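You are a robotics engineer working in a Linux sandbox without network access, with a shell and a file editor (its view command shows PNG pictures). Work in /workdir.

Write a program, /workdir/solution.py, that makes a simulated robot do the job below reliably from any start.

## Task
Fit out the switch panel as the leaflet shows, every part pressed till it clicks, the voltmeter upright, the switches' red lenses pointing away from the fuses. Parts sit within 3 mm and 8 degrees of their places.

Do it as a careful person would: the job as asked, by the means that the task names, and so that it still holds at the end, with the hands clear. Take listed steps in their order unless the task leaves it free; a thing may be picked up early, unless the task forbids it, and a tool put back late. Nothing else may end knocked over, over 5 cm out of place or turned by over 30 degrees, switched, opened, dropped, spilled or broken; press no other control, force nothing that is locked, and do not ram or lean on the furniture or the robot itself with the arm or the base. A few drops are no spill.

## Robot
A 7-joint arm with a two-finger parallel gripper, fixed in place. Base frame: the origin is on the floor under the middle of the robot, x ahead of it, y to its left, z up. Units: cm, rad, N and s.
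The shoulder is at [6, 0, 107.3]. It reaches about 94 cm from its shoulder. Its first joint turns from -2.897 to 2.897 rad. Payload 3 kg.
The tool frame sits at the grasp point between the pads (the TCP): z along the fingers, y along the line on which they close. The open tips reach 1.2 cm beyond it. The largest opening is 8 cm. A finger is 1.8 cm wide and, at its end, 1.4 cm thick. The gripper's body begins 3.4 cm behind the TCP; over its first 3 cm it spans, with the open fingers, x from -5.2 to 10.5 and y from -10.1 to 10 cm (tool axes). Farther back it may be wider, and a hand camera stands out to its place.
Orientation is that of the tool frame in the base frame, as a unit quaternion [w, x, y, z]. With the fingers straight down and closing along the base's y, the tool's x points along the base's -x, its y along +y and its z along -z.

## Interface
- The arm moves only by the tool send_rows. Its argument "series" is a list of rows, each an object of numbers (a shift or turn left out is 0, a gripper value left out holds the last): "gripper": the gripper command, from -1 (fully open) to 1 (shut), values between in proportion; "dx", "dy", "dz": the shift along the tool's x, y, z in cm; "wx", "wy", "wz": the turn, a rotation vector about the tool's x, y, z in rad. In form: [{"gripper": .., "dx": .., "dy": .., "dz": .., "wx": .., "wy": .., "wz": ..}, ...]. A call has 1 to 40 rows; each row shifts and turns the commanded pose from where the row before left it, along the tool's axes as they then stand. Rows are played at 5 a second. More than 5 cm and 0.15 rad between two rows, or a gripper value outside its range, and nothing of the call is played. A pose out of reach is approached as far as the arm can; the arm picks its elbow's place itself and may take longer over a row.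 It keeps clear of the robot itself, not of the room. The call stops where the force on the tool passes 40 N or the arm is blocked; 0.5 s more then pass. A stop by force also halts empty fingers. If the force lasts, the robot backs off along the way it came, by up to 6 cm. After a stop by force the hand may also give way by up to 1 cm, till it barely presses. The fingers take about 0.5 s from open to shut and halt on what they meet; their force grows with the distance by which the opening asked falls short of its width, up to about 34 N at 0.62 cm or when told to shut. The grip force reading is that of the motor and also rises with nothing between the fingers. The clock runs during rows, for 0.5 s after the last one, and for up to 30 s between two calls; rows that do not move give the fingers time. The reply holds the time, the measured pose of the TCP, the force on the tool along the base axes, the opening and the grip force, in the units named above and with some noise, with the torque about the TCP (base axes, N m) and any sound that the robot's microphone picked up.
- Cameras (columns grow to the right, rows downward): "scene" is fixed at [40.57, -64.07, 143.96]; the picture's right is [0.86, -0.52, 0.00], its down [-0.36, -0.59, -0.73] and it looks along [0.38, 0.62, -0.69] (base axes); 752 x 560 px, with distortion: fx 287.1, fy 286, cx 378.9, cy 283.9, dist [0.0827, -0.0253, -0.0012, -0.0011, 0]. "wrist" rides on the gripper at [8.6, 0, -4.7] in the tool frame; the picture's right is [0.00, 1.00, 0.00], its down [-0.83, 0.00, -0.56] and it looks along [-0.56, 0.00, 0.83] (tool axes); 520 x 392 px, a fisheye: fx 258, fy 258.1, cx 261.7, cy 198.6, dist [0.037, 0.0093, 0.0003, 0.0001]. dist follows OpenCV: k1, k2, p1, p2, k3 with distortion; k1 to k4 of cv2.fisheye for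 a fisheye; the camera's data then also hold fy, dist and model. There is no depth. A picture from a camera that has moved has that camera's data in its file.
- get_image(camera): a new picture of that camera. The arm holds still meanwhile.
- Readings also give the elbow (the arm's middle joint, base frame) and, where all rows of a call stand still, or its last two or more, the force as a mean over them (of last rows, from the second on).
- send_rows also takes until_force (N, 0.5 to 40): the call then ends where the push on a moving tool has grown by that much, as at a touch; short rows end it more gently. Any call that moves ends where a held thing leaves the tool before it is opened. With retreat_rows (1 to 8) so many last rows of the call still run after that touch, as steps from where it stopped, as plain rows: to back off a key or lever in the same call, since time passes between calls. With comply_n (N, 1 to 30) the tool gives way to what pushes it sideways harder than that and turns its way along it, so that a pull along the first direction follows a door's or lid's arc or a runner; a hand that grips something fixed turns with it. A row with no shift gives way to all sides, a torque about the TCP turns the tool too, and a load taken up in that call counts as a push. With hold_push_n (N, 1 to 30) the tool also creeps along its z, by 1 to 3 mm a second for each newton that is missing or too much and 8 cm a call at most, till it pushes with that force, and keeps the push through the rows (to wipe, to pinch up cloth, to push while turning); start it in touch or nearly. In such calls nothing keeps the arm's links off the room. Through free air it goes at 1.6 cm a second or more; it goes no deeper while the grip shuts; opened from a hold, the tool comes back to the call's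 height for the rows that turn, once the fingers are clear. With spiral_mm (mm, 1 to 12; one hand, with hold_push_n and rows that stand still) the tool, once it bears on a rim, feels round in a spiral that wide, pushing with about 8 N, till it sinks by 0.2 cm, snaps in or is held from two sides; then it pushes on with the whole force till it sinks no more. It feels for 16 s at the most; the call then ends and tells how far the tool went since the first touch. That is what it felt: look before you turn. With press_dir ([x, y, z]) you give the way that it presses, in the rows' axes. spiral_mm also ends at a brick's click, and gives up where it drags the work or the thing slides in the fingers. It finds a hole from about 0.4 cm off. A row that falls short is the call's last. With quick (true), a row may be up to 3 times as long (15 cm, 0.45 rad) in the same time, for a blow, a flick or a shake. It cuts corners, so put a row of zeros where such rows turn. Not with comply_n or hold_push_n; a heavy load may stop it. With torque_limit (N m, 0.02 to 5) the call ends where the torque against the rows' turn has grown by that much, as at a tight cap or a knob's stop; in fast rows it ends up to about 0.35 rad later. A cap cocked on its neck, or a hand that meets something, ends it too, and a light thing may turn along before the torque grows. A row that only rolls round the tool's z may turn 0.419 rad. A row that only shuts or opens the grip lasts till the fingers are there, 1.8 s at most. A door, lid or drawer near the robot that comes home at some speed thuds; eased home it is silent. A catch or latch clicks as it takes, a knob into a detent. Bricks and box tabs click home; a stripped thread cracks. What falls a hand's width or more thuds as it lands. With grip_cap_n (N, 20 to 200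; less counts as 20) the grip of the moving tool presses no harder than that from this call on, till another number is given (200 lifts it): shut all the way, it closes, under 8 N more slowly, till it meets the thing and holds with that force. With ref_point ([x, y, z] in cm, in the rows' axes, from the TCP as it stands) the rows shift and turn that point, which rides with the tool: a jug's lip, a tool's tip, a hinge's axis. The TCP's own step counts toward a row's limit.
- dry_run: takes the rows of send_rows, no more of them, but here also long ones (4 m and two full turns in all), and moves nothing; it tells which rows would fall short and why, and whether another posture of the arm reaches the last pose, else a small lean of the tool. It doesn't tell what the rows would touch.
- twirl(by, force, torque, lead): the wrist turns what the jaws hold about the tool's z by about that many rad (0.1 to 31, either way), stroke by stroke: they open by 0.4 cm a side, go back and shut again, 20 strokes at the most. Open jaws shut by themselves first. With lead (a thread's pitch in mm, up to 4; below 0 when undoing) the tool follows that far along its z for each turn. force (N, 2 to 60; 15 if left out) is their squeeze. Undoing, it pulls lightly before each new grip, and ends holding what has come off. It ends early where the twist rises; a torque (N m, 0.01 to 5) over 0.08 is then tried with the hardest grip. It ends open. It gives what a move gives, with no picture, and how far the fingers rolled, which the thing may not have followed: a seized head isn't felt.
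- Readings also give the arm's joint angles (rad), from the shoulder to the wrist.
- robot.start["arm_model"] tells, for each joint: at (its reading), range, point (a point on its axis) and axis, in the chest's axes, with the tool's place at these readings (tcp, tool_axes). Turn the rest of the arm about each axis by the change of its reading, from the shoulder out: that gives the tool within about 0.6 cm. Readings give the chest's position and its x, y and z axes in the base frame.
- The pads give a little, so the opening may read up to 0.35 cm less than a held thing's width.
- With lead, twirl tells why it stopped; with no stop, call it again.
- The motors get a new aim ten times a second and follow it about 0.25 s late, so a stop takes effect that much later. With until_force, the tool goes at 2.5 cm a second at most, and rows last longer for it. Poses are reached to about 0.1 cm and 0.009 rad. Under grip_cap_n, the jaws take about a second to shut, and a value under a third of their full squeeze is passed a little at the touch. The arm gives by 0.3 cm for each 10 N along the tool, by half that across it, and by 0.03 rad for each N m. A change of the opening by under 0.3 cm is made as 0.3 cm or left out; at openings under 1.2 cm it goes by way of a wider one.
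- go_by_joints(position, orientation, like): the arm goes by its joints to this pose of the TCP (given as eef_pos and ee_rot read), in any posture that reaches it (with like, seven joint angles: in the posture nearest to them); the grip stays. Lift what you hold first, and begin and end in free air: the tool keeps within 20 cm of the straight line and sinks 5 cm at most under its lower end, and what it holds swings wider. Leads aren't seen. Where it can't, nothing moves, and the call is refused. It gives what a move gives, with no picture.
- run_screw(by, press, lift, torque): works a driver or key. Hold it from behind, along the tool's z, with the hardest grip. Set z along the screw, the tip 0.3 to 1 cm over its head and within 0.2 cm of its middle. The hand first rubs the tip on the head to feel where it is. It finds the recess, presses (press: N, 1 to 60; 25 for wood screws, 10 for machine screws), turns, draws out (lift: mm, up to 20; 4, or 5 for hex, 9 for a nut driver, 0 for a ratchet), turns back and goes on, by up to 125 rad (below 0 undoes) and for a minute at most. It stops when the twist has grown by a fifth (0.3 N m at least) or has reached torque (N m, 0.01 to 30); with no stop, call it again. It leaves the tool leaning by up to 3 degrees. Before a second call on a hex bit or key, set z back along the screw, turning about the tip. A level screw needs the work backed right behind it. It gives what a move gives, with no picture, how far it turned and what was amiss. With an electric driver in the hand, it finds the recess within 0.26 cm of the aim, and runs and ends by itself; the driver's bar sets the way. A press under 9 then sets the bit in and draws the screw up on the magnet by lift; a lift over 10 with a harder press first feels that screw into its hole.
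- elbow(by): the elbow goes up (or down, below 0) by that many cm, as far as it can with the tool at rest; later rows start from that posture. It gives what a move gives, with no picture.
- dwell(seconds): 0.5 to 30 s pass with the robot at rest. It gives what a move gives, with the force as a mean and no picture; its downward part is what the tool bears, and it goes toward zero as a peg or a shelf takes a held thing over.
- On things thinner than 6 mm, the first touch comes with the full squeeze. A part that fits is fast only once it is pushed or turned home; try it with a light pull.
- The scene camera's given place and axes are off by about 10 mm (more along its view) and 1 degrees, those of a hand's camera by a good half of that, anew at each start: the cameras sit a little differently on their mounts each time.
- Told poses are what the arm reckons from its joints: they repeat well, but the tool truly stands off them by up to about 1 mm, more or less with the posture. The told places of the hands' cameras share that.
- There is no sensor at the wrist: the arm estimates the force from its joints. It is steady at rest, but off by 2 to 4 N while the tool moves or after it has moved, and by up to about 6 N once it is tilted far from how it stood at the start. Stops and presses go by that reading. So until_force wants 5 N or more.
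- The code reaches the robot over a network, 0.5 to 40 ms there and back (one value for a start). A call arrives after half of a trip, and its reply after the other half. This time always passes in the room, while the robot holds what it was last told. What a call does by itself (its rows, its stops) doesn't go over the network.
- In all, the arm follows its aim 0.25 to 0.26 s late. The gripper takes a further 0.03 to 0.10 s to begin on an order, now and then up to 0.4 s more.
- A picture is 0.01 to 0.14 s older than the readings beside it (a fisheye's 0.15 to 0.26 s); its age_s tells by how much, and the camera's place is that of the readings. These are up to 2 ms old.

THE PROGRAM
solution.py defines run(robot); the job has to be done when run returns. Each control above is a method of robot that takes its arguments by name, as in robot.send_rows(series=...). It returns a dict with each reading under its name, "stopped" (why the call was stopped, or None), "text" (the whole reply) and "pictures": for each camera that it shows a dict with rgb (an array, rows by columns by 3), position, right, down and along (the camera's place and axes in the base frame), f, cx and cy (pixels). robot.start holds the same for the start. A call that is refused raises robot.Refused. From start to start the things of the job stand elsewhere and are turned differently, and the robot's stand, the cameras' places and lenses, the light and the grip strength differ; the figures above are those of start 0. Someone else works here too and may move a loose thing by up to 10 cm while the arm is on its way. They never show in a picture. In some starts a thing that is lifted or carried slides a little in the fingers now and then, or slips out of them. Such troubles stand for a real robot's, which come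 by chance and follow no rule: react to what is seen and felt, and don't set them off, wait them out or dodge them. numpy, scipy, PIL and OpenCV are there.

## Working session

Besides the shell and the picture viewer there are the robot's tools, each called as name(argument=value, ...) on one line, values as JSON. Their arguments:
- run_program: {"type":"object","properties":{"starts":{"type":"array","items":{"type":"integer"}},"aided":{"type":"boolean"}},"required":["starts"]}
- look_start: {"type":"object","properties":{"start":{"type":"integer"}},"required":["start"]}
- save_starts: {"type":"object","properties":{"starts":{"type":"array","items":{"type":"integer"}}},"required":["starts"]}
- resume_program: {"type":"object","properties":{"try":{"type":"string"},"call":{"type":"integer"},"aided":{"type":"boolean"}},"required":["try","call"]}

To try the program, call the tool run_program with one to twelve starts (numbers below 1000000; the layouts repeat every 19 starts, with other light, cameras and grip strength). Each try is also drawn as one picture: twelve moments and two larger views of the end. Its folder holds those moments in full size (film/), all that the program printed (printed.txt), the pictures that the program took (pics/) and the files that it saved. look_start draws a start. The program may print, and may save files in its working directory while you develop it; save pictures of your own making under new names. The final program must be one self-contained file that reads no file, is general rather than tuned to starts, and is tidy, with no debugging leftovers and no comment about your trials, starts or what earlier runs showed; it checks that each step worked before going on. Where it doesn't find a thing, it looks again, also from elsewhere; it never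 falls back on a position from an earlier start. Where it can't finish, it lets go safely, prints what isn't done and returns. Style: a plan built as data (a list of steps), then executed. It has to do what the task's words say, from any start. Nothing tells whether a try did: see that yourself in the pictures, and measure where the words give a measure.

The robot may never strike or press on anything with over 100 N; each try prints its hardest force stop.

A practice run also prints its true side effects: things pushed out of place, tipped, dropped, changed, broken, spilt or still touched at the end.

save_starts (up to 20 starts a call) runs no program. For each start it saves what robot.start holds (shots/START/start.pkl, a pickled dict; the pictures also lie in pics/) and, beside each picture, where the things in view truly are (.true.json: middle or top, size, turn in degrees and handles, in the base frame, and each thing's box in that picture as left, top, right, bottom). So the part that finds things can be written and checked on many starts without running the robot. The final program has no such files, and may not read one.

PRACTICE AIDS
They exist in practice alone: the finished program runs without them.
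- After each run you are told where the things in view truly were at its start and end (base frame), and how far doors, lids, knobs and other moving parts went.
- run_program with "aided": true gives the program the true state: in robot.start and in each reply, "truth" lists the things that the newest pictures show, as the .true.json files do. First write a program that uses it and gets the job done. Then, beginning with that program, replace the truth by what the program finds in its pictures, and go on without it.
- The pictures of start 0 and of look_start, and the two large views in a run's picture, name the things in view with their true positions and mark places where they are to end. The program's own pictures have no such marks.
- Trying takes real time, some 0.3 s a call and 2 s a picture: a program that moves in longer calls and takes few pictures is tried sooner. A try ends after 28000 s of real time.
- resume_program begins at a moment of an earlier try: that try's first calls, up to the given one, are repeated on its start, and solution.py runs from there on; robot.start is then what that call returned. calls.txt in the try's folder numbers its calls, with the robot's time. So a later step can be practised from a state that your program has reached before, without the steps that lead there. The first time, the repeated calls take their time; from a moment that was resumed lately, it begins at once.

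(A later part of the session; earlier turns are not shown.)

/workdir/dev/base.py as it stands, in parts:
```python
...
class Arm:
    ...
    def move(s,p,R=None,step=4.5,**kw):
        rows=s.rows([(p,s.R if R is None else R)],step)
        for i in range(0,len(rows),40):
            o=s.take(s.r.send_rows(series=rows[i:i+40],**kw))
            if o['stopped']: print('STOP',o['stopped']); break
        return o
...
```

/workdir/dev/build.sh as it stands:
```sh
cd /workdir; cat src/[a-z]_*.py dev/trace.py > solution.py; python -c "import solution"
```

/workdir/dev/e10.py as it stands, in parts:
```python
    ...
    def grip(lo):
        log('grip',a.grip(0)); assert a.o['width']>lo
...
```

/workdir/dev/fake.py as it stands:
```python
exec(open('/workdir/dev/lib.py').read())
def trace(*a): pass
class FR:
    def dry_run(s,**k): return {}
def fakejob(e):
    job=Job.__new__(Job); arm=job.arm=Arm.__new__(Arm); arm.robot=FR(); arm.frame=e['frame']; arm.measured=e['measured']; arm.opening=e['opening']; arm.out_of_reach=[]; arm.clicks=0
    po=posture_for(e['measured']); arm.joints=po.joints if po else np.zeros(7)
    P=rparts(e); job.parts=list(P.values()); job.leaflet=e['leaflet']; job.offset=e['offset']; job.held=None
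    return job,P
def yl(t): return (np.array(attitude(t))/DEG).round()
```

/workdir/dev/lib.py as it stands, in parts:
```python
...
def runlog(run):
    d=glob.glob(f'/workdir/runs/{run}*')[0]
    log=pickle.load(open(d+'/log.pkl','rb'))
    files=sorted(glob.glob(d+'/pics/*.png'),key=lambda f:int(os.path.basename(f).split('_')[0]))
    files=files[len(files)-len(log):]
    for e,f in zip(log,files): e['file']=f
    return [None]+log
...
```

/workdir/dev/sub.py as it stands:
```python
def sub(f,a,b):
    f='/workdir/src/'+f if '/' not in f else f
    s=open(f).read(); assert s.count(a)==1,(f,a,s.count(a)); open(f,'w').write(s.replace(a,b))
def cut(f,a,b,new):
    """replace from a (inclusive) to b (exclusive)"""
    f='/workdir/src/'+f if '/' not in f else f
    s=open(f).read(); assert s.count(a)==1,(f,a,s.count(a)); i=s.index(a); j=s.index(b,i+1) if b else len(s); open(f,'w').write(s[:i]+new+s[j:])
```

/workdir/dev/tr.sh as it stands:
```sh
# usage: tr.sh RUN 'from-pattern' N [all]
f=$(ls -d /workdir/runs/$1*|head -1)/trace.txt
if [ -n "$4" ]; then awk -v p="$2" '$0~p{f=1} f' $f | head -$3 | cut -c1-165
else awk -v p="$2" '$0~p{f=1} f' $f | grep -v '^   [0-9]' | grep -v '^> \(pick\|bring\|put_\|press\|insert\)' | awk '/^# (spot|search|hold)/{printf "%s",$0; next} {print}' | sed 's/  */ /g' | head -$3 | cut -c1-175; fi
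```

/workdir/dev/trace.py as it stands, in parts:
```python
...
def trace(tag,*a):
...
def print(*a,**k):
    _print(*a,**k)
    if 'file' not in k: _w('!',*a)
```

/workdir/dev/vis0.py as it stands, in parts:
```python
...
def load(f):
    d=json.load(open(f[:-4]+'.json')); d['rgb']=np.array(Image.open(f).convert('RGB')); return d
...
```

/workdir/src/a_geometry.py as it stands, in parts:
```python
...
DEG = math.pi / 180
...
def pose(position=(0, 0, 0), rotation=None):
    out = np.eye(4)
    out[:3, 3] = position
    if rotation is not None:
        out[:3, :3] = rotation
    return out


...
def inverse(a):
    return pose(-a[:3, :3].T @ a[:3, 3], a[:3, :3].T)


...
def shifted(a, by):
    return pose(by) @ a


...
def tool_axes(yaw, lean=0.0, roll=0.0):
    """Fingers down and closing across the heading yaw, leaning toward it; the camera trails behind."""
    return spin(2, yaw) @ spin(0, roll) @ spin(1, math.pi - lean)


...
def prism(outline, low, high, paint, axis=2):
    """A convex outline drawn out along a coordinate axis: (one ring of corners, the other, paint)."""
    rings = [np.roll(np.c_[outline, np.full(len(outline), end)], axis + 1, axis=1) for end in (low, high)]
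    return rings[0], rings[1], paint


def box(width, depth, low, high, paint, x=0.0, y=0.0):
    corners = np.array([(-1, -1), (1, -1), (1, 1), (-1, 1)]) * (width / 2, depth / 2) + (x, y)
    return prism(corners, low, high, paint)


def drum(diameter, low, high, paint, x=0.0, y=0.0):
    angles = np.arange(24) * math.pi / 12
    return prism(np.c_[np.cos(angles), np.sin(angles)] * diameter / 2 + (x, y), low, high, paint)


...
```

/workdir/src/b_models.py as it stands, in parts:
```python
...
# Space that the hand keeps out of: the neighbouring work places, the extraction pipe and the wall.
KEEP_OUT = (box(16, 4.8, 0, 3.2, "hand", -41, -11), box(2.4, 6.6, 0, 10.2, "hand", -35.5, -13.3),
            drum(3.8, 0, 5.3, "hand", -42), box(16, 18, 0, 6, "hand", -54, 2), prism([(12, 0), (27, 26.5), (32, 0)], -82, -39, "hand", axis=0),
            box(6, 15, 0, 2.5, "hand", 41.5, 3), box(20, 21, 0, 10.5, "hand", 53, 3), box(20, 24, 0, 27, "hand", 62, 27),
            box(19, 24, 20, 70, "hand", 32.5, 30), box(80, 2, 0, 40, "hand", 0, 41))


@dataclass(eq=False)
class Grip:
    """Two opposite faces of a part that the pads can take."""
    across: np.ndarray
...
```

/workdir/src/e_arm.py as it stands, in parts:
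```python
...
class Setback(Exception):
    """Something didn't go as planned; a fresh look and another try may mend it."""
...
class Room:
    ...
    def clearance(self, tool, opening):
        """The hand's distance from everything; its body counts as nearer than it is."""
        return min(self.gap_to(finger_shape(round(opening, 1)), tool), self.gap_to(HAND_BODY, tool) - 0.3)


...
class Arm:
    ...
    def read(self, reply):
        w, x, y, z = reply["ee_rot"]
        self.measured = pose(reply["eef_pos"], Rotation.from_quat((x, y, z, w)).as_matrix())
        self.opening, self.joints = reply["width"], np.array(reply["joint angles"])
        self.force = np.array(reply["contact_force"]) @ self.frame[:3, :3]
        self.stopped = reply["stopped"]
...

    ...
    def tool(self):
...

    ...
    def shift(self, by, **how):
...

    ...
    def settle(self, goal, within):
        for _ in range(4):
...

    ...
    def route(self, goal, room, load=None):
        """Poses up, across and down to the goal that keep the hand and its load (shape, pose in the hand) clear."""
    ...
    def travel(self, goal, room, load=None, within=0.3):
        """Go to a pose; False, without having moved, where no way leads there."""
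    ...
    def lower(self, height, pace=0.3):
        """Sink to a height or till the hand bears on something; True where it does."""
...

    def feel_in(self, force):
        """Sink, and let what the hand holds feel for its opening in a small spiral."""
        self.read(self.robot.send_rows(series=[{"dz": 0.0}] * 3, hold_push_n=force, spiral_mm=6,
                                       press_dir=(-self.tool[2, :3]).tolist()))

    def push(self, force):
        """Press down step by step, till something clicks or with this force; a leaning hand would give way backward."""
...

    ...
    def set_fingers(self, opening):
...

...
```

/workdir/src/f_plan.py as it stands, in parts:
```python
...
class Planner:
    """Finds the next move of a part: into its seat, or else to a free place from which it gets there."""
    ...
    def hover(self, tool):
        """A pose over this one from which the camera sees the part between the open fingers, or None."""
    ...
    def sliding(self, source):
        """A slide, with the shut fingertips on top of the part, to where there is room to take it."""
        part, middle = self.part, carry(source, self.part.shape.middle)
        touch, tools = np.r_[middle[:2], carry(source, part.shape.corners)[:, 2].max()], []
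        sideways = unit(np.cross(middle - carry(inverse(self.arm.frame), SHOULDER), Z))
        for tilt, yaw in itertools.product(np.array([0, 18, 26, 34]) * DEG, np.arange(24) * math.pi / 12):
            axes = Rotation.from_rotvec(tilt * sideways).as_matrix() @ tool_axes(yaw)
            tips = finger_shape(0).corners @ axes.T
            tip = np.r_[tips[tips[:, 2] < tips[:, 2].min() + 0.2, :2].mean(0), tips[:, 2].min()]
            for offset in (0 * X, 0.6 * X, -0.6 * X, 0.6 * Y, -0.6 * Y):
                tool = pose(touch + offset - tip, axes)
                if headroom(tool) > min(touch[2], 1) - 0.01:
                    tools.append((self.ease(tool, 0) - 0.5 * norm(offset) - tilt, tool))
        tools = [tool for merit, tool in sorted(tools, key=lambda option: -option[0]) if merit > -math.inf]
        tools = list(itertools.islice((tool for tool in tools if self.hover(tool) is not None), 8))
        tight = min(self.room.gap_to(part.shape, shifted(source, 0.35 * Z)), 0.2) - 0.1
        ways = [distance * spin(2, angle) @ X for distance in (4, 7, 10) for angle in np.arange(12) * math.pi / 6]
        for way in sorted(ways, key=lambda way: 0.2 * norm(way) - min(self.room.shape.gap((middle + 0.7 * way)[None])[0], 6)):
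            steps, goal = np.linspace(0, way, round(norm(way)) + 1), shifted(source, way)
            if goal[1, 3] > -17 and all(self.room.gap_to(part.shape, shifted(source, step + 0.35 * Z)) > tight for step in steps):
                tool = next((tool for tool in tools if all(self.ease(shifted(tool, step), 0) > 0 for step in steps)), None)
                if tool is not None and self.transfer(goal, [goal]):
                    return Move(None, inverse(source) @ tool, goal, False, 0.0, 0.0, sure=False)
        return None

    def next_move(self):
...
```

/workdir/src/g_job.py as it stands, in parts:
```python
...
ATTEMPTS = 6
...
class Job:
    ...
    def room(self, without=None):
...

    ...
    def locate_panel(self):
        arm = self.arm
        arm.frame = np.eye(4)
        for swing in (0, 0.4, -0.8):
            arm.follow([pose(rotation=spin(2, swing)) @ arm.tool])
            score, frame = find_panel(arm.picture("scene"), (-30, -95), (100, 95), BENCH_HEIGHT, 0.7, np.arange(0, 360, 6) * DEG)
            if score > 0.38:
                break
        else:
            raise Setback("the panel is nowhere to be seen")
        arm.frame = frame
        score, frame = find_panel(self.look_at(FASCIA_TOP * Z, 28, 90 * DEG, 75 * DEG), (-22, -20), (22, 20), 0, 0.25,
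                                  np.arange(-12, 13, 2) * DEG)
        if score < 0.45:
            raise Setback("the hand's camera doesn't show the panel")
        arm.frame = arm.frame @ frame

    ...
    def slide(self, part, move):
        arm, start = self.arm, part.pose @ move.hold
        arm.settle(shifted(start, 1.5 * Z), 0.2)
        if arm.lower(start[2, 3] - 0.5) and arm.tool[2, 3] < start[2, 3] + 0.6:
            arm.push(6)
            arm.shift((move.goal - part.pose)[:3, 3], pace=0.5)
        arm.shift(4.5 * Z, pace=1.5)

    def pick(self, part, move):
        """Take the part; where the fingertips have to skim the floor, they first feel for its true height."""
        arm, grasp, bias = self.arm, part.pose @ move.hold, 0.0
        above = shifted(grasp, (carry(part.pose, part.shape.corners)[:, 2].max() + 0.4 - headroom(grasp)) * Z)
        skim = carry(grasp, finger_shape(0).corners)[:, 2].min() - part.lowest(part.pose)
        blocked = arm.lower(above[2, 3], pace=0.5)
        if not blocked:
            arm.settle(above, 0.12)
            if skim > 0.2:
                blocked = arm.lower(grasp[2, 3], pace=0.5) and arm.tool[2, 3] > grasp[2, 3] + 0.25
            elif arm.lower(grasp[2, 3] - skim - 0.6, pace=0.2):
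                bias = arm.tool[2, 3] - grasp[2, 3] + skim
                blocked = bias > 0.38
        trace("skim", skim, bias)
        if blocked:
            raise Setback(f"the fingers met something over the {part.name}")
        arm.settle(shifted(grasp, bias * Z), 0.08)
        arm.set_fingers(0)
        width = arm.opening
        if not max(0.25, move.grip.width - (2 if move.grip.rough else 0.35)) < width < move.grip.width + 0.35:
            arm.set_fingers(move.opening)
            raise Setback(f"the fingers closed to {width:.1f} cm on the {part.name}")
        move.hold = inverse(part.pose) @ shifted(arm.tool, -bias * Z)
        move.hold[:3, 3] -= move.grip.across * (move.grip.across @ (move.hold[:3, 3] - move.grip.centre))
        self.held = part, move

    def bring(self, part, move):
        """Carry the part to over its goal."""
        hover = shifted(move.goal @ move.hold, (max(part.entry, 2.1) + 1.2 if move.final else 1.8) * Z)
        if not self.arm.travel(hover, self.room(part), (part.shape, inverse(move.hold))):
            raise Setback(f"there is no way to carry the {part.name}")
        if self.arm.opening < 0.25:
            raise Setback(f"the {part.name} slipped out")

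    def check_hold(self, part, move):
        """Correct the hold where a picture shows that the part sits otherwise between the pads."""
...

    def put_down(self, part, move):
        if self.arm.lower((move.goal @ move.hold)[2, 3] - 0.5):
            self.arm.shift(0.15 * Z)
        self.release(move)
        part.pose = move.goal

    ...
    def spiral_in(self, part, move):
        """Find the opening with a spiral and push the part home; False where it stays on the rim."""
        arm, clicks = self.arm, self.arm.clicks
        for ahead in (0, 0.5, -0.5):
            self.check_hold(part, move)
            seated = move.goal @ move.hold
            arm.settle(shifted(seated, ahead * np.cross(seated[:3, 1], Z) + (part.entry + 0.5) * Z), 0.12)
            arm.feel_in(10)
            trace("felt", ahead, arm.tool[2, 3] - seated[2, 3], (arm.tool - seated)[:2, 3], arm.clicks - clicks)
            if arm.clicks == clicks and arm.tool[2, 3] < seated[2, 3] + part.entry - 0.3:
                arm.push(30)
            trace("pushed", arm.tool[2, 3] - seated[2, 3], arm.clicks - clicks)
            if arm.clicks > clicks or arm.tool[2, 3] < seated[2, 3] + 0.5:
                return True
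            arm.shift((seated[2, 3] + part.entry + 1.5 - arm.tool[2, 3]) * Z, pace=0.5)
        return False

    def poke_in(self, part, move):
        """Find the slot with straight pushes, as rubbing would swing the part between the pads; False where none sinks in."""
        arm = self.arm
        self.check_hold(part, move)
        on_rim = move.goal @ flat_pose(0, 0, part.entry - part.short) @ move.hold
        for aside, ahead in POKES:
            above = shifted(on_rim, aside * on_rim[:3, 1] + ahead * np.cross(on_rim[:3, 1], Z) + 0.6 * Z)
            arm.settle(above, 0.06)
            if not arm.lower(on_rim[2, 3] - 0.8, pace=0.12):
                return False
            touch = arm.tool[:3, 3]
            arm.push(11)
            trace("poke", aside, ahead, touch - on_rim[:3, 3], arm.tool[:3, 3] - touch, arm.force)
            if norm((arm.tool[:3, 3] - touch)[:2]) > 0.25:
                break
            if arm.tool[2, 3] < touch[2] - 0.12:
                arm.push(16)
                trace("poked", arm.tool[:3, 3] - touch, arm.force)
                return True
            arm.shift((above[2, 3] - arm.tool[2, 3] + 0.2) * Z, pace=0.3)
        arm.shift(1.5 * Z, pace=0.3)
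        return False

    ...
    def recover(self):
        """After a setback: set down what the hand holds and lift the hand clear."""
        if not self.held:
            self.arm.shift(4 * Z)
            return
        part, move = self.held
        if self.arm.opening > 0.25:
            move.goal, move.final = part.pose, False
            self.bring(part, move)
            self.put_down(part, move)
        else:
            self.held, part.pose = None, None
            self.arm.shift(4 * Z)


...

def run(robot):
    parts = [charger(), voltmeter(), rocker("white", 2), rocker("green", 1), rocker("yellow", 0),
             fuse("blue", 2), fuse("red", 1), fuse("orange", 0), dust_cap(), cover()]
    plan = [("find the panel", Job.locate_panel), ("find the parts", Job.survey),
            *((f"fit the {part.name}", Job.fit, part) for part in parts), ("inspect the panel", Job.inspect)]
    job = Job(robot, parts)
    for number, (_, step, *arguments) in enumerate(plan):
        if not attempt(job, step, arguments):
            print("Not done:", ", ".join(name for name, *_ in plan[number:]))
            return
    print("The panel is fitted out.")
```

```bash
cd /workdir; export OMP_NUM_THREADS=1 OPENBLAS_NUM_THREADS=1; python - <<'E'
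exec(open('/workdir/dev/sub.py').read())
cut('b_models.py','KEEP_OUT = (','@dataclass(eq=False)\nclass Grip','''KEEP_OUT = (box(16, 4.8, 0, 3.2, "hand", -41, -11), box(2.4, 6.6, 0, 10.2, "hand", -35.5, -13.3),
            drum(3.8, 0, 5.3, "hand", -42), box(16, 18, 0, 6, "hand", -54, 2),
            prism([(12, 0), (27, 26.5), (32, 0)], -82, -39, "hand", axis=0),
            box(6, 15, 0, 2.5, "hand", 41.5, 3), box(20, 21, 0, 10.5, "hand", 53, 3), box(20, 24, 0, 27, "hand", 62, 27),
            drum(13, 20, 70, "hand", 32.3, 33), box(16.5, 17, 27, 32.5, "hand", 32.3, 33), box(9, 6, 28, 31, "hand", 32.3, 23),
            box(80, 2, 0, 40, "hand", 0, 41))


''')
sub('f_plan.py','''        for tilt, yaw in itertools.product(np.array([0, 18, 26, 34]) * DEG, np.arange(24) * math.pi / 12):
            axes = Rotation.from_rotvec(tilt * sideways).as_matrix() @ tool_axes(yaw)
''','''        for (tilt, roll), yaw in itertools.product(np.array([(0, 0), (24, 0), (24, 12), (24, -12)]) * DEG, np.arange(24) * math.pi / 12):
            axes = Rotation.from_rotvec(tilt * sideways + roll * np.cross(Z, sideways)).as_matrix() @ tool_axes(yaw)
''')
E
cat > /tmp/a.py <<'E'
exec(open('/workdir/dev/fake.py').read())
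for run in ('033_start13','033_start16'):
  L=runlog(run); e=dict(L[-1]); e['measured']=L[20]['measured']; e['opening']=5.78; job,P=fakejob(e); arm=job.arm; room=job.room(); part=P['white switch']
  arm.measured=arm.frame@shifted(arm.tool,(0,0,1.2))
  for k in range(3):
    t0=time.time(); pl=Planner(arm,job.room(part),part); move=pl.next_move(); t1=time.time()
    if not move: print('none'); break
    grasp=part.pose@move.hold; hover=pl.hover(grasp)
    r=arm.route(hover,room)
    print(run,yl(grasp),move.grip and (move.grip.width,move.grip.rough),move.goal[:3,3],hover[:3,3],'clear %.1f'%pl.room.clearance(grasp,move.opening),'plan %.1f'%(t1-t0),'route',r and len(r),'%.1f'%(time.time()-t1))
    arm.out_of_reach.append(grasp)
E
python /tmp/a.py
```

```text
033_start13 [-268.   20.   -0.] (3.7, False) [-25.003   3.      1.033] [20.422 13.977  6.065] clear 0.9 plan 3.1 route 27 0.0
033_start13 [-268.   10.    0.] (3.7, False) [-24.416   1.584   1.033] [20.422 13.977  5.968] clear 2.0 plan 3.2 route 27 0.0
033_start13 [-178.  -40.    0.] (4.34, False) [-20.997   3.      1.033] [21.219 14.011  6.128] clear 1.9 plan 3.5 route 21 0.0
033_start16 [-45. -50.  -0.] (np.float64(4.099347306004791), True) [29.713  1.038  1.033] [15.434 26.521  6.991] clear 1.3 plan 17.9 route 35 0.2
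033_start16 [-182.   10.  -25.] None [20.981 27.392  1.033] [14.618 27.083  8.788] clear 1.6 plan 16.5 route 23 0.2
033_start16 [-166.    3.  -27.] None [20.981 27.392  1.033] [15.147 27.058  8.722] clear 1.4 plan 16.5 route None 0.5
```

```bash
cd /workdir; sh dev/build.sh
```

```text
(no output)
```

run_program(starts=[16,8], aided=true)

```text
start 16: the program ran to its end; ended at 830 s after 550 calls; force stops 0; side effects: none; picture: runs/038_start16/film.png
truly, at the start (base frame, cm): battery voltmeter middle [29.0, 45.3, 75.4], turned -59.0 degrees; round charger middle [34.1, 64.8, 75.7], turned -126.0 degrees; yellow rocker switch middle [54.0, 20.5, 75.2], turned 6.0 degrees; green rocker switch middle [60.1, 34.1, 75.2], turned -166.0 degrees; white rocker switch middle [71.9, 53.1, 75.2], turned -13.0 degrees; orange blade fuse middle [19.2, 50.4, 74.3], turned 124.0 degrees; red blade fuse middle [32.9, 28.7, 74.3], turned 56.0 degrees; blue blade fuse middle [26.6, 56.3, 74.3], turned 32.0 degrees; clear fuse cover middle [41.2, 29.9, 75.2], turned 134.0 degrees; black dust cap middle [22.7, 72.1, 75.0], turned -92.0 degrees; switch panel fascia middle [42.4, 45.3, 78.2], turned -45.0 degrees
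truly, at the end (base frame, cm): battery voltmeter middle [39.7, 51.7, 77.7], turned -46.0 degrees; yellow rocker switch middle [43.5, 47.5, 77.9], turned -45.0 degrees; green rocker switch middle [46.3, 44.7, 77.9], turned -45.0 degrees; white rocker switch middle [49.1, 41.9, 77.9], turned -45.0 degrees; orange blade fuse middle [39.4, 43.4, 79.5], turned -44.0 degrees; red blade fuse middle [42.3, 40.5, 79.5], turned -45.0 degrees; blue blade fuse middle [45.1, 37.7, 79.5], turned -45.0 degrees; clear fuse cover middle [42.2, 40.6, 79.6], turned 135.0 degrees; black dust cap middle [36.1, 48.0, 79.4], turned -92.0 degrees; switch panel fascia middle [42.4, 45.3, 78.2], turned -45.0 degrees; leaflet middle [52.1, 71.9, 87.3], turned -50.0 degrees; swivel spout middle [7.9, 61.0, 79.3], turned -45.0 degrees; walnut wedge middle [69.4, 16.4, 75.1], turned 45.0 degrees; walnut wedge middle [75.8, 22.8, 75.1], turned 45.0 degrees
The panel is fitted out.
unfitted [] calls 550 cpu 81

start 8: the program ran to its end; ended at 787 s after 594 calls; force stops 0; side effects: none; picture: runs/038_start8/film.png
truly, at the start (base frame, cm): battery voltmeter middle [4.7, 78.4, 75.4], turned -76.0 degrees; round charger middle [26.2, 45.9, 75.7], turned 94.0 degrees; yellow rocker switch middle [45.2, 39.6, 75.2], turned -135.0 degrees; green rocker switch middle [48.2, 46.2, 75.2], turned -68.0 degrees; white rocker switch middle [40.4, 28.9, 75.2], turned 1.0 degrees; orange blade fuse middle [31.3, 72.8, 74.3], turned -166.0 degrees; red blade fuse middle [44.9, 55.4, 74.3], turned -65.0 degrees; blue blade fuse middle [6.2, 61.0, 74.3], turned -175.0 degrees; clear fuse cover middle [31.3, 35.7, 75.2], turned 124.0 degrees; black dust cap middle [17.4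, 74.2, 75.0], turned -64.0 degrees; walnut wedge middle [58.8, 27.0, 75.1], turned 45.0 degrees; black divider middle [66.1, 25.8, 77.6], turned 45.0 degrees; switch panel fascia middle [31.8, 55.9, 78.2], turned -45.0 degrees; walnut wedge middle [65.2, 33.4, 75.1], turned 45.0 degrees; birch side panel middle [70.0, 21.9, 79.5], turned 45.0 degrees
truly, at the end (base frame, cm): battery voltmeter middle [29.2, 62.2, 77.7], turned -45.0 degrees; yellow rocker switch middle [32.9, 58.1, 77.9], turned -45.0 degrees; green rocker switch middle [35.8, 55.3, 77.9], turned -45.0 degrees; white rocker switch middle [38.6, 52.4, 77.9], turned -45.0 degrees; orange blade fuse middle [28.8, 54.0, 79.5], turned -45.0 degrees; red blade fuse middle [31.6, 51.2, 79.5], turned -45.0 degrees; blue blade fuse middle [34.5, 48.3, 79.5], turned -45.0 degrees; clear fuse cover middle [31.7, 51.1, 79.6], turned 135.0 degrees; black dust cap middle [25.5, 58.6, 79.4], turned -75.0 degrees; switch panel fascia middle [31.8, 55.8, 78.2], turned -45.0 degrees; leaflet middle [42.6, 84.6, 87.3], turned -43.0 degrees; swivel spout middle [-2.7, 71.6, 79.3], turned -45.0 degrees; walnut wedge middle [58.8, 27.0, 75.1], turned 45.0 degrees; walnut wedge middle [65.2, 33.4, 75.1], turned 45.0 degrees
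The panel is fitted out.
unfitted [] calls 594 cpu 73
```

```bash
cd /workdir; for r in 038_start16 038_start8; do echo == $r; grep '^# \(poke\|touch\|pressed\|skim 0\.[01]\)\|^!\|left the' runs/$r/trace.txt | cut -c1-120; done; python - <<'E'
import pickle,glob
for r in ('032_start1','033_start7','033_start6','038_start16','038_start8'):
    L=pickle.load(open(f'/workdir/runs/{r}/log.pkl','rb'))
    print(r,[[t['centre'][2] for t in e['truth'] if 'blade' in t['name']] for e in L[-7:]])
E
```

```text
== 038_start16
# skim 0.13 0.03
# skim 0.13 0.04
# skim 0.13 0.03
# skim 0.13 0.02
# skim 0.13 -0.00
# poke 0 0 [0.06 0.04 0.15] [-0.07  0.   -0.33] [-1.34 -0.64 11.3 ]
# poked [-0.06  0.01 -0.6 ] [-2.47  1.49 10.  ]
# skim 0.13 0.00
# skim 0.13 -0.01
# poke 0 0 [-0.01 -0.02  0.07] [ 0.02  0.02 -0.05] [-1.13 -2.83 12.5 ]
# poke 0.15 0 [ 0.14 -0.02  0.02] [ 0.01 -0.   -0.32] [-1.91 -0.49 11.8 ]
# poked [ 0.01  0.02 -0.53] [ 0.14 -3.39 14.3 ]
# skim 0.13 0.02
# skim 0.13 -0.01
# poke 0 0 [-0.03 -0.03  0.04] [ 0.    0.04 -0.28] [-2.55 -2.4  12.5 ]
# poked [ 0.01 -0.01 -0.51] [-2.4  -2.69 10.2 ]
! The panel is fitted out.
! unfitted [] calls 550 cpu 81
== 038_start8
# skim 0.13 0.05
# skim 0.13 0.13
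# skim 0.13 0.12
# skim 0.13 0.14
# skim 0.13 0.14
# poke 0 0 [ 0.03 -0.02  0.09] [-0.01  0.01 -0.25] [ 0.14 -2.4  13.  ]
# poked [-0.01  0.02 -0.44] [ 1.34 -4.46 18.9 ]
# skim 0.13 0.15
# skim 0.13 0.14
# skim 0.13 0.14
# poke 0 0 [-0.    0.03  0.04] [-0.01  0.01 -0.24] [ 0.92 -1.06 12.7 ]
# poked [-0.01 -0.01 -0.46] [ 2.33 -0.92 15.8 ]
# skim 0.13 0.18
# skim 0.13 0.16
# poke 0 0 [-0.02 -0.03 -0.06] [-0.01 -0.01 -0.15] [ 1.77 -1.91 13.1 ]
# poked [-0.01  0.02 -0.35] [ 1.13 -1.13 11.9 ]
! The panel is fitted out.
! unfitted [] calls 594 cpu 73
032_start1 [[79.4, 79.4, 79.4], [79.4, 79.4, 79.4], [79.4, 79.4, 79.4], [79.4, 79.4, 79.4], [79.4, 79.4, 79.4], [79.4, 79.4, 79.4], [79.4, 79.4, 79.4]]
033_start7 [[79.5, 79.4, 79.4], [79.5, 79.4, 79.4], [79.5, 79.4, 79.4], [79.5, 79.4, 79.4], [79.5, 79.4, 79.4], [79.5, 79.4, 79.4], [79.5, 79.4, 79.4]]
033_start6 [[83.1, 79.4, 79.4], [79.4, 79.4, 79.4], [79.4, 79.4, 79.4], [79.4, 79.4, 79.4], [79.4, 79.4, 79.4], [79.4, 79.4, 79.4], [79.4, 79.4, 79.4]]
038_start16 [[79.5, 79.5, 79.5], [79.5, 79.5, 79.5], [79.5, 79.5, 79.5], [79.5, 79.5, 79.5], [79.5, 79.5, 79.5], [79.5, 79.5, 79.5], [79.5, 79.5, 79.5]]
038_start8 [[79.5, 79.5, 79.5], [79.5, 79.5, 79.5], [79.5, 79.5, 79.5], [79.5, 79.5, 79.5], [79.5, 79.5, 79.5], [79.5, 79.5, 79.5], [79.5, 79.5, 79.5]]
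```

```bash
cd /workdir; grep -B9 -A3 '^# poked' runs/038_start8/trace.txt | cut -c1-110 | head -48; grep -o 'w[0-9.]* [a-zA-Z].*' runs/038*/trace.txt | sed 's/.*w[0-9.]* //' | cut -c1-40 | sed 's/[0-9]\+/N/' | sort | uniq -c
```

```text
   377 t486 r12 [ 7.21 -2.14  7.16] F[ 0.5 -0.6  3.3] w1.78  stopped in row 8: the force on the tool changed b
   378 t487 r8 [ 7.23 -2.15  7.12] F[ 2.  -0.9  3.3] w1.78  stopped in row 5: the force on the tool changed by
   379 t488 r3 [ 7.24 -2.13  7.04] F[ 1.8 -2.5  8.2] w1.78  
   380 t489 r3 [ 7.24 -2.15  6.96] F[-0.1 -1.9  9.3] w1.78  
   381 t490 r3 [ 7.24 -2.15  6.92] F[-0.6 -2.3 11. ] w1.78  
   382 t492 r3 [ 7.21 -2.13  6.87] F[ 0.1 -2.4 13. ] w1.78  
# poke 0 0 [ 0.03 -0.02  0.09] [-0.01  0.01 -0.25] [ 0.14 -2.4  13.  ]
   383 t493 r3 [ 7.22 -2.13  6.69] F[-0.6 -2.9 11.4] w1.78  
   384 t494 r3 [ 7.22 -2.13  6.68] F[ 1.3 -4.5 18.9] w1.78 snap 
# poked [-0.01  0.02 -0.44] [ 1.34 -4.46 18.9 ]
   385 t495 r4 [ 7.22 -2.16  6.69] F[0.4 0.4 3.6] w1.78  
   386 t496 r3 [ 7.26 -2.18  6.65] F[0.6 1.6 3.7] w2.68  
   387 t497 r3 [ 7.28 -2.29 11.  ] F[-1.9 -0.8  0.4] w2.68  
--
   465 t599 r12 [ 3.2  -2.11  7.12] F[-0.2 -1.3  3.9] w1.78  stopped in row 7: the force on the tool changed b
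   466 t600 r8 [ 3.2  -2.1   7.08] F[ 0.1 -1.9  3.1] w1.78  stopped in row 4: the force on the tool changed by
   467 t602 r3 [ 3.2  -2.1   7.03] F[-0.7 -1.7  7.8] w1.78  
   468 t603 r3 [ 3.2 -2.1  7. ] F[-0.1 -2.4 10.7] w1.78  
   469 t604 r3 [ 3.2  -2.09  6.87] F[-0.6 -1.5 10.8] w1.78  
   470 t605 r3 [ 3.19 -2.09  6.84] F[ 0.9 -1.1 12.7] w1.78  
# poke 0 0 [-0.    0.03  0.04] [-0.01  0.01 -0.24] [ 0.92 -1.06 12.7 ]
   471 t606 r3 [ 3.18 -2.1   6.8 ] F[ 2.3 -1.8 15.4] w1.78  
   472 t607 r3 [ 3.19 -2.11  6.62] F[ 2.3 -0.9 15.8] w1.78 snap 
# poked [-0.01 -0.01 -0.46] [ 2.33 -0.92 15.8 ]
   473 t608 r4 [ 3.2  -2.17  6.62] F[-0.1  3.4  4. ] w1.78  
   474 t610 r3 [ 3.25 -2.13  6.62] F[0.8 2.3 4.3] w2.68  
   475 t611 r3 [ 3.18 -2.25 11.12] F[-0.4 -1.1 -1. ] w2.68  
--
   524 t689 r12 [-0.8  -2.13  7.11] F[-0.4 -0.5  3.1] w1.78  stopped in row 10: the force on the tool changed 
   525 t691 r8 [-0.82 -2.14  6.98] F[ 0.9  0.4 -0.6] w1.78  stopped in row 5: the force on the tool changed by
   526 t692 r7 [-0.82 -2.14  6.98] F[0.8 0.3 0. ] w1.78  stopped in row 4: the force on the tool changed by as
   527 t693 r3 [-0.82 -2.14  6.97] F[0.4 0.4 6.5] w1.78  
   528 t694 r3 [-0.81 -2.13  6.91] F[ 1.  -0.3  9.6] w1.78  
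   529 t695 r3 [-0.82 -2.13  6.88] F[ 1.3 -0.6 10.7] w1.78  
   530 t696 r3 [-0.83 -2.15  6.83] F[ 1.8 -1.9 13.1] w1.78  
# poke 0 0 [-0.02 -0.03 -0.06] [-0.01 -0.01 -0.15] [ 1.77 -1.91 13.1 ]
   531 t698 r3 [-0.83 -2.12  6.63] F[ 1.1 -1.1 11.9] w1.78 snap 
# poked [-0.01  0.02 -0.35] [ 1.13 -1.13 11.9 ]
   532 t699 r3 [-0.83 -2.13  6.63] F[0.  1.1 4.3] w1.78  
   533 t700 r3 [-0.83 -2.12  6.64] F[-0.9 -0.6 -1.3] w2.68  
   534 t702 r3 [-0.75 -2.25 10.88] F[-1.1 -0.2 -0.5] w2.68  
      2 N: it sank and bears again, or is held f
      1 oN.08 rough False merit 4.0 pick [-170. 
      1 oN.08 rough False merit 4.0 pick [79.  0
      1 oN.12 rough False merit 4.0 pick [-182. 
      1 oN.12 rough False merit 4.2 pick [-135. 
      1 oN.12 rough False merit 4.2 pick [-191. 
      2 oN.22 rough False merit 2.1 pick [-90. -
      1 oN.22 rough False merit 2.3 pick [-180. 
      3 oN.22 rough False merit 2.3 pick [-45. -
      1 oN.22 rough False merit 4.2 pick [-169. 
      1 oN.22 rough False merit 4.2 pick [-194. 
      1 oN.22 rough False merit 4.6 pick [-220. 
      1 oN.22 rough False merit 4.6 pick [79.  0
      1 oN.22 rough False merit 4.8 pick [70.  0
      1 oN.22 rough False merit 4.8 pick [88.  0
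      1 oN.28 rough False merit 3.8 pick [-104. 
      1 oN.28 rough False merit 4.0 pick [-180. 
      1 oN.32 rough True merit 2.8 pick [ 59. -1
      1 oN.50 rough False merit 4.3 pick [-78.  
      1 oN.50 rough False merit 4.3 pick [-93.  
      1 oN.50 rough True merit -1.4 pick [-45. -
      1 oN.62 rough True merit 2.8 pick [-270.  
      1 oN.74 rough False merit 2.5 pick [39. 30
      1 oN.74 rough False merit 2.7 pick [-149. 
      1 oN.74 rough False merit 2.9 pick [46. 30
      2 oN.74 rough False merit 3.0 pick [-180. 
      1 oN.74 rough False merit 3.3 pick [53. 30
      1 oN.74 rough False merit 3.7 pick [-180. 
      1 oN.74 rough False merit 3.9 pick [-90.  
      1 oN.74 rough False merit 4.0 pick [-135. 
      1 oN.74 rough False merit 4.0 pick [-2.  0
      4 oN.74 rough False merit 4.0 pick [-225. 
      1 oN.74 rough False merit 4.0 pick [0. 0. 
      1 oN.74 rough False merit 4.6 pick [-203. 
      1 oN.74 rough False merit 4.7 pick [ 59. -
      1 oN.78 rough False merit 2.5 pick [-121. 
     18 snap 
     22 switch
     11 switch 
```

```bash
cd /workdir; sh dev/tr.sh 033_start3 'approach fuse cover' 75 all | cut -c1-140; grep -c 'left the' runs/03[238]*/trace.txt; grep -h 'left the' runs/03[23]*/trace.txt | cut -c1-120
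```

```text
> approach fuse cover
# plan fuse cover stage w2.72 o4.12 rough False merit 2.4 pick [-162.5  -20. ] place [ 45. -20.] at [ 26. -14.   0.] hold [0.  0.  3.2]
   586 t876 r8 [  7.13 -13.63   7.58] F[0.4 1.4 0.8] w3.06  
   587 t877 r3 [  7.12 -13.63   7.58] F[0.3 1.6 1.5] w8.01  
   588 t878 r2 [  7.12 -13.63   7.58] F[0.3 1.5 1.5] w8.01  
   589 picture 58
# spot fuse cover 
      [sup 1.1 col 1.14 edge 0.99 exp 1.00] [  7.17 -13.61   1.24] yaw 17.5 true-est [-0.01 -0.1  -0.04] tyaw 197 tilt 0
   591 t880 r1 [  7.16 -13.65   7.76] F[0.3 1.7 0.7] w8.01  
   592 t882 r3 [  7.14 -13.59   7.77] F[ 0.5 -0.1  0.2] w4.11  
> pick fuse cover
   595 t884 r7 [  7.15 -13.59   4.34] F[-1.7  1.1  1.8] w4.11  
   596 t885 r3 [  7.17 -13.59   3.18] F[-0.6  2.1  1.5] w4.11  
   597 t886 r3 [  7.17 -13.6    3.18] F[-0.7  2.1  1.5] w2.70  
> bring fuse cover
   599 t891 r30 [ 20.89 -13.95   6.54] F[-0.5  0.8 -0.8] w0.00  stopped in row 21: the held thing left the tool; the commanded pose is
! Setback: the arm was stopped on its way (stopped in row 21: the held thing left the tool; the commanded pose is now the measured one).
> recover
   600 t892 r1 [ 20.89 -14.02  10.5 ] F[-0.1  0.2  1.4] w0.00  
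> find fuse cover
   602 t894 r6 [ 20.83 -14.69  19.74] F[0.5 0.4 0.2] w0.00  
   603 t895 r3 [ 20.84 -14.68  19.72] F[ 1.   0.3 -0.7] w8.01  
   604 t896 r2 [ 20.84 -14.68  19.72] F[ 0.9  0.3 -0.7] w8.01  
   605 picture 59
# search fuse cover 
      [ 22.22 -12.19   1.24] yaw 92.8 true-est [-0.07 -0.12  0.16] tyaw 92 tilt 90
   607 t903 r6 [ 22.14 -11.21   9.66] F[-1.5  1.2 -0.9] w8.01  
   608 t904 r2 [ 22.13 -11.22   9.61] F[-1.6  1.  -0.9] w8.01  
   609 picture 60
> approach fuse cover
# plan fuse cover final w2.72 o4.12 rough False merit 4.2 pick [-268.    0.] place [-0.  0.] at [ 3.2 -3.4  4.3] hold [0.  0.  2.3]
   611 t907 r4 [ 22.22 -12.19   6.91] F[-0.1  1.1 -0.6] w8.01  
   612 t908 r2 [ 22.2  -12.23   6.87] F[-0.3  1.3 -1.1] w8.01  
   613 picture 61
# spot fuse cover 
      [sup 0.9 col 0.93 edge 0.78 exp 1.00] [ 22.16 -12.18   1.24] yaw 92.0 true-est [-0.01 -0.13  0.16] tyaw 92 tilt 90
   615 t911 r2 [ 22.14 -12.07   6.76] F[-0.3  1.3  0.4] w8.01  
   616 t913 r3 [ 22.14 -12.07   6.75] F[-0.3  1.3  0.3] w4.11  
> pick fuse cover
   619 t915 r6 [ 22.13 -12.12   4.18] F[-0.3  0.3  1.8] w4.11  
   620 t916 r4 [ 22.13 -12.16   2.25] F[-0.8  1.3  0. ] w4.11  
   621 t917 r3 [ 22.14 -12.16   2.27] F[-1.6  1.8  1.1] w2.43  
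> bring fuse cover
   623 t921 r16 [ 3.27 -3.28  9.89] F[ 0.2 -0.6 -0.9] w2.43  
> insert fuse cover
   624 t922 r2 [ 3.29 -3.3   9.87] F[-0.  -0.5 -0.9] w2.43  
   625 picture 62
# hold fuse cover 
      [ 3.27 -3.3   8.84] yaw -0.0 true-est [-0.12  0.    0.16] tyaw -0 tilt 91 
      [ 3.4  -3.3   8.47] yaw -0.0 true-est [-0.25  0.    0.53] tyaw -0 tilt 91 0.70 [-0.18  0.    0.37 -1.96]
   626 t923 r1 [ 3.31 -3.38  8.55] F[-0.6  1.5  0.3] w2.43  stopped in row 1: the force on the tool passed its limit at 40 N (the 
! Setback: the arm fell short of its goal.
> recover
> bring fuse cover
   628 t927 r16 [ 22.11 -12.18   4.13] F[-1.5  0.3 -0.2] w2.43  
> put_down fuse cover
   629 t929 r7 [ 22.16 -12.13   2.35] F[1.  0.8 0.4] w2.43  stopped in row 7: the force on the tool changed by as much as was aske
   630 t930 r1 [ 22.17 -12.12   2.35] F[ 0.4 -0.4  4.3] w2.43  
   631 t932 r3 [ 22.16 -12.12   2.35] F[1.  0.7 0.1] w3.63  
   632 t933 r3 [ 22.13 -12.16   6.69] F[ 0.3  1.6 -1.1] w3.63  
> approach fuse cover
# plan fuse cover final w2.72 o4.12 rough False merit 4.2 pick [-268.    0.] place [-0.  0.] at [ 3.2 -3.4  4.3] hold [0.  0.  2.3]
   634 t934 r1 [ 22.16 -12.11   6.78] F[ 1.1  1.3 -0.3] w3.63  
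   635 t935 r3 [ 22.15 -12.11   6.77] F[ 1.1  1.2 -0.2] w7.98  
   636 t936 r2 [ 22.15 -12.11   6.77] F[ 1.1  1.2 -0.2] w7.98  
   637 picture 63
# spot fuse cover 
      [sup 0.9 col 0.93 edge 0.78 exp 1.00] [ 21.95 -12.13   1.24] yaw 92.0 true-est [ 0.   -0.18  0.16] tyaw 92 tilt 90
   639 t939 r1 [ 22.02 -12.2    6.76] F[ 1.1  0.5 -1.3] w7.98  
   640 t940 r3 [ 21.98 -12.18   6.77] F[-0.4  1.2 -0.3] w4.08  
> pick fuse cover
   643 t942 r6 [ 22.   -12.17   4.12] F[-0.4 -0.2 -0.5] w4.08  
   644 t944 r4 [ 21.95 -12.16   2.27] F[0.1 0.2 0.6] w4.08  
   645 t945 r3 [ 21.95 -12.16   2.26] F[0.1 0.1 0.7] w2.43  
> bring fuse cover
runs/032_start1/trace.txt:0
runs/033_start13/trace.txt:0
runs/033_start16/trace.txt:0
runs/033_start3/trace.txt:4
runs/033_start6/trace.txt:0
runs/033_start7/trace.txt:0
runs/033_start8/trace.txt:0
runs/038_start16/trace.txt:0
runs/038_start8/trace.txt:0
   159 t223 r16 [24.98 -2.24  5.37] F[0.9 0.8 0.2] w0.00  stopped in row 5: the held thing left the tool; the commanded 
! Setback: the arm was stopped on its way (stopped in row 5: the held thing left the tool; the commanded pose is now the
   599 t891 r30 [ 20.89 -13.95   6.54] F[-0.5  0.8 -0.8] w0.00  stopped in row 21: the held thing left the tool; the com
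! Setback: the arm was stopped on its way (stopped in row 21: the held thing left the tool; the commanded pose is now th
```

```bash
cd /workdir; grep -h -A1 '^# inspect' runs/038_start16/trace.txt | grep -v '^--' | paste - - | sed 's/  */ /g' | cut -c1-90; python - <<'E'
exec(open('/workdir/dev/sub.py').read())
sub('e_arm.py','''    def feel_in(self''','''    def descend(self, goal, within):
        """Come straight down to a pose, ready to stop at a touch; False where something is in the way."""
        self.settle(shifted(goal, (self.tool[2, 3] - goal[2, 3]) * Z), 0.3)
        if self.lower(goal[2, 3], pace=0.5) and self.tool[2, 3] > goal[2, 3] + 0.2:
            return False
        self.settle(goal, within)
        return True

    def feel_in(self''')
f='g_job.py'
cut(f,'''        blocked = arm.lower(above[2, 3], pace=0.5)''','''        arm.set_fingers(0)
        width''','''        if not arm.descend(above, 0.12) or skim > 0.2 and not arm.descend(grasp, 0.12):
            raise Setback(f"the fingers met something over the {part.name}")
        if skim <= 0.2:
            if arm.lower(grasp[2, 3] - skim - 0.6, pace=0.2):
                bias = arm.tool[2, 3] - grasp[2, 3] + skim
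            trace("skim", skim, bias)
            if bias > 0.38:
                raise Setback(f"the fingers met something beside the {part.name}")
            arm.settle(shifted(grasp, bias * Z), 0.08)
''')
sub(f,'''        arm.settle(shifted(start, 1.5 * Z), 0.2)
        if arm.lower(start[2, 3] - 0.5) and''','''        if arm.descend(shifted(start, 1.5 * Z), 0.2) and arm.lower(start[2, 3] - 0.5) and''')
sub(f,'''            arm.settle(shifted(seated, ahead * np.cross(seated[:3, 1], Z) + (part.entry + 0.5) * Z), 0.12)
            arm.feel_in(10)
''','''            if not arm.descend(shifted(seated, ahead * np.cross(seated[:3, 1], Z) + (part.entry + 0.5) * Z), 0.12):
                break
            arm.feel_in(10)
''')
sub(f,'''            arm.settle(above, 0.06)
            if not arm.lower(on_rim[2, 3] - 0.8, pace=0.12):
                return False
''','''            if not arm.descend(above, 0.06) or not arm.lower(on_rim[2, 3] - 0.8, pace=0.12):
                break
''')
sub(f,"            arm.push(11)\n","            arm.push(13)\n")
sub(f,'''            if arm.tool[2, 3] < touch[2] - 0.12:
                arm.push(16)
''','''            if arm.clicks > clicks or arm.tool[2, 3] < touch[2] - 0.11:
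                arm.push(17 * (arm.clicks == clicks))
''')
sub(f,'''        arm = self.arm
        self.check_hold(part, move)
''','''        arm, clicks = self.arm, self.arm.clicks
        self.check_hold(part, move)
''')
cut(f,'''        """After a setback: set down''','''def run(robot)''','''        """After a setback: set down what the hand holds, where it came from if that can be, and lift the hand clear."""
        if self.held:
            part, move = self.held
            move.goal, move.final = part.pose, False
            try:
                self.bring(part, move)
            except Setback:
                move.goal = None
            if self.arm.opening > 0.25:
                self.put_down(part, move)
            self.held, part.pose = None, move.goal
        self.arm.shift(3 * Z)


def attempt(job, step, arguments):
    """Try a step till it works; False where it never does."""
    for _ in range(ATTEMPTS):
        try:
            step(job, *arguments)
            return True
        except (Setback, job.arm.robot.Refused) as setback:
            print(f"Setback: {setback}.")
            job.recover()
    return False


''')
sub(f,'''        if self.arm.lower((move.goal @ move.hold)[2, 3] - 0.5):
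''','''        if self.arm.lower(0 if move.goal is None else (move.goal @ move.hold)[2, 3] - 0.5):
''')
sub(f,'''        if not self.arm.travel(hover, self.room(part), (part.shape, inverse(move.hold))):
            raise''','''        if self.arm.opening > 0.25 and not self.arm.travel(hover, self.room(part), (part.shape, inverse(move.hold))):
            raise''')
E
sh dev/build.sh
```

```text
# inspect charger 	 [sup 0.0 col -0.30 edge 0.00 exp 0.00] [-6.4 -2.5 3.51] yaw 0.0 true-e
# inspect voltmeter 	 [sup 13.4 col 0.98 edge 0.81 exp 1.00] [-6.49 2.67 3.69] yaw -0.8 tr
# inspect white switch 	 [sup 11.1 col 0.89 edge 0.83 exp 1.00] [7.23 2.31 3.91] yaw 2.1 t
# inspect green switch 	 [sup 9.2 col 0.86 edge 0.86 exp 1.00] [3.12 2.29 3.91] yaw 0.6 tr
# inspect yellow switch 	 [sup 9.4 col 0.90 edge 0.82 exp 1.00] [-0.85 2.27 3.91] yaw 0.0 
# inspect blue fuse 	 [sup 0.0 col -0.30 edge 0.00 exp 0.00] [ 7.2 -3.4 5.38] yaw 0.0 true
# inspect red fuse 	 [sup 0.0 col -0.30 edge 0.00 exp 0.00] [ 3.2 -3.4 5.38] yaw 0.0 true-
# inspect orange fuse 	 [sup 0.0 col -0.30 edge 0.00 exp 0.00] [-0.8 -3.4 5.38] yaw 0.0 tr
# inspect dust cap 	 [sup 13.7 col 0.85 edge 0.74 exp 1.00] [-6.42 -2.58 5.43] yaw -0.0 tr
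# inspect fuse cover 	 [sup 13.7 col 0.36 edge 0.93 exp 1.00] [ 3.14 -3.45 5.54] yaw 0.5 t
```

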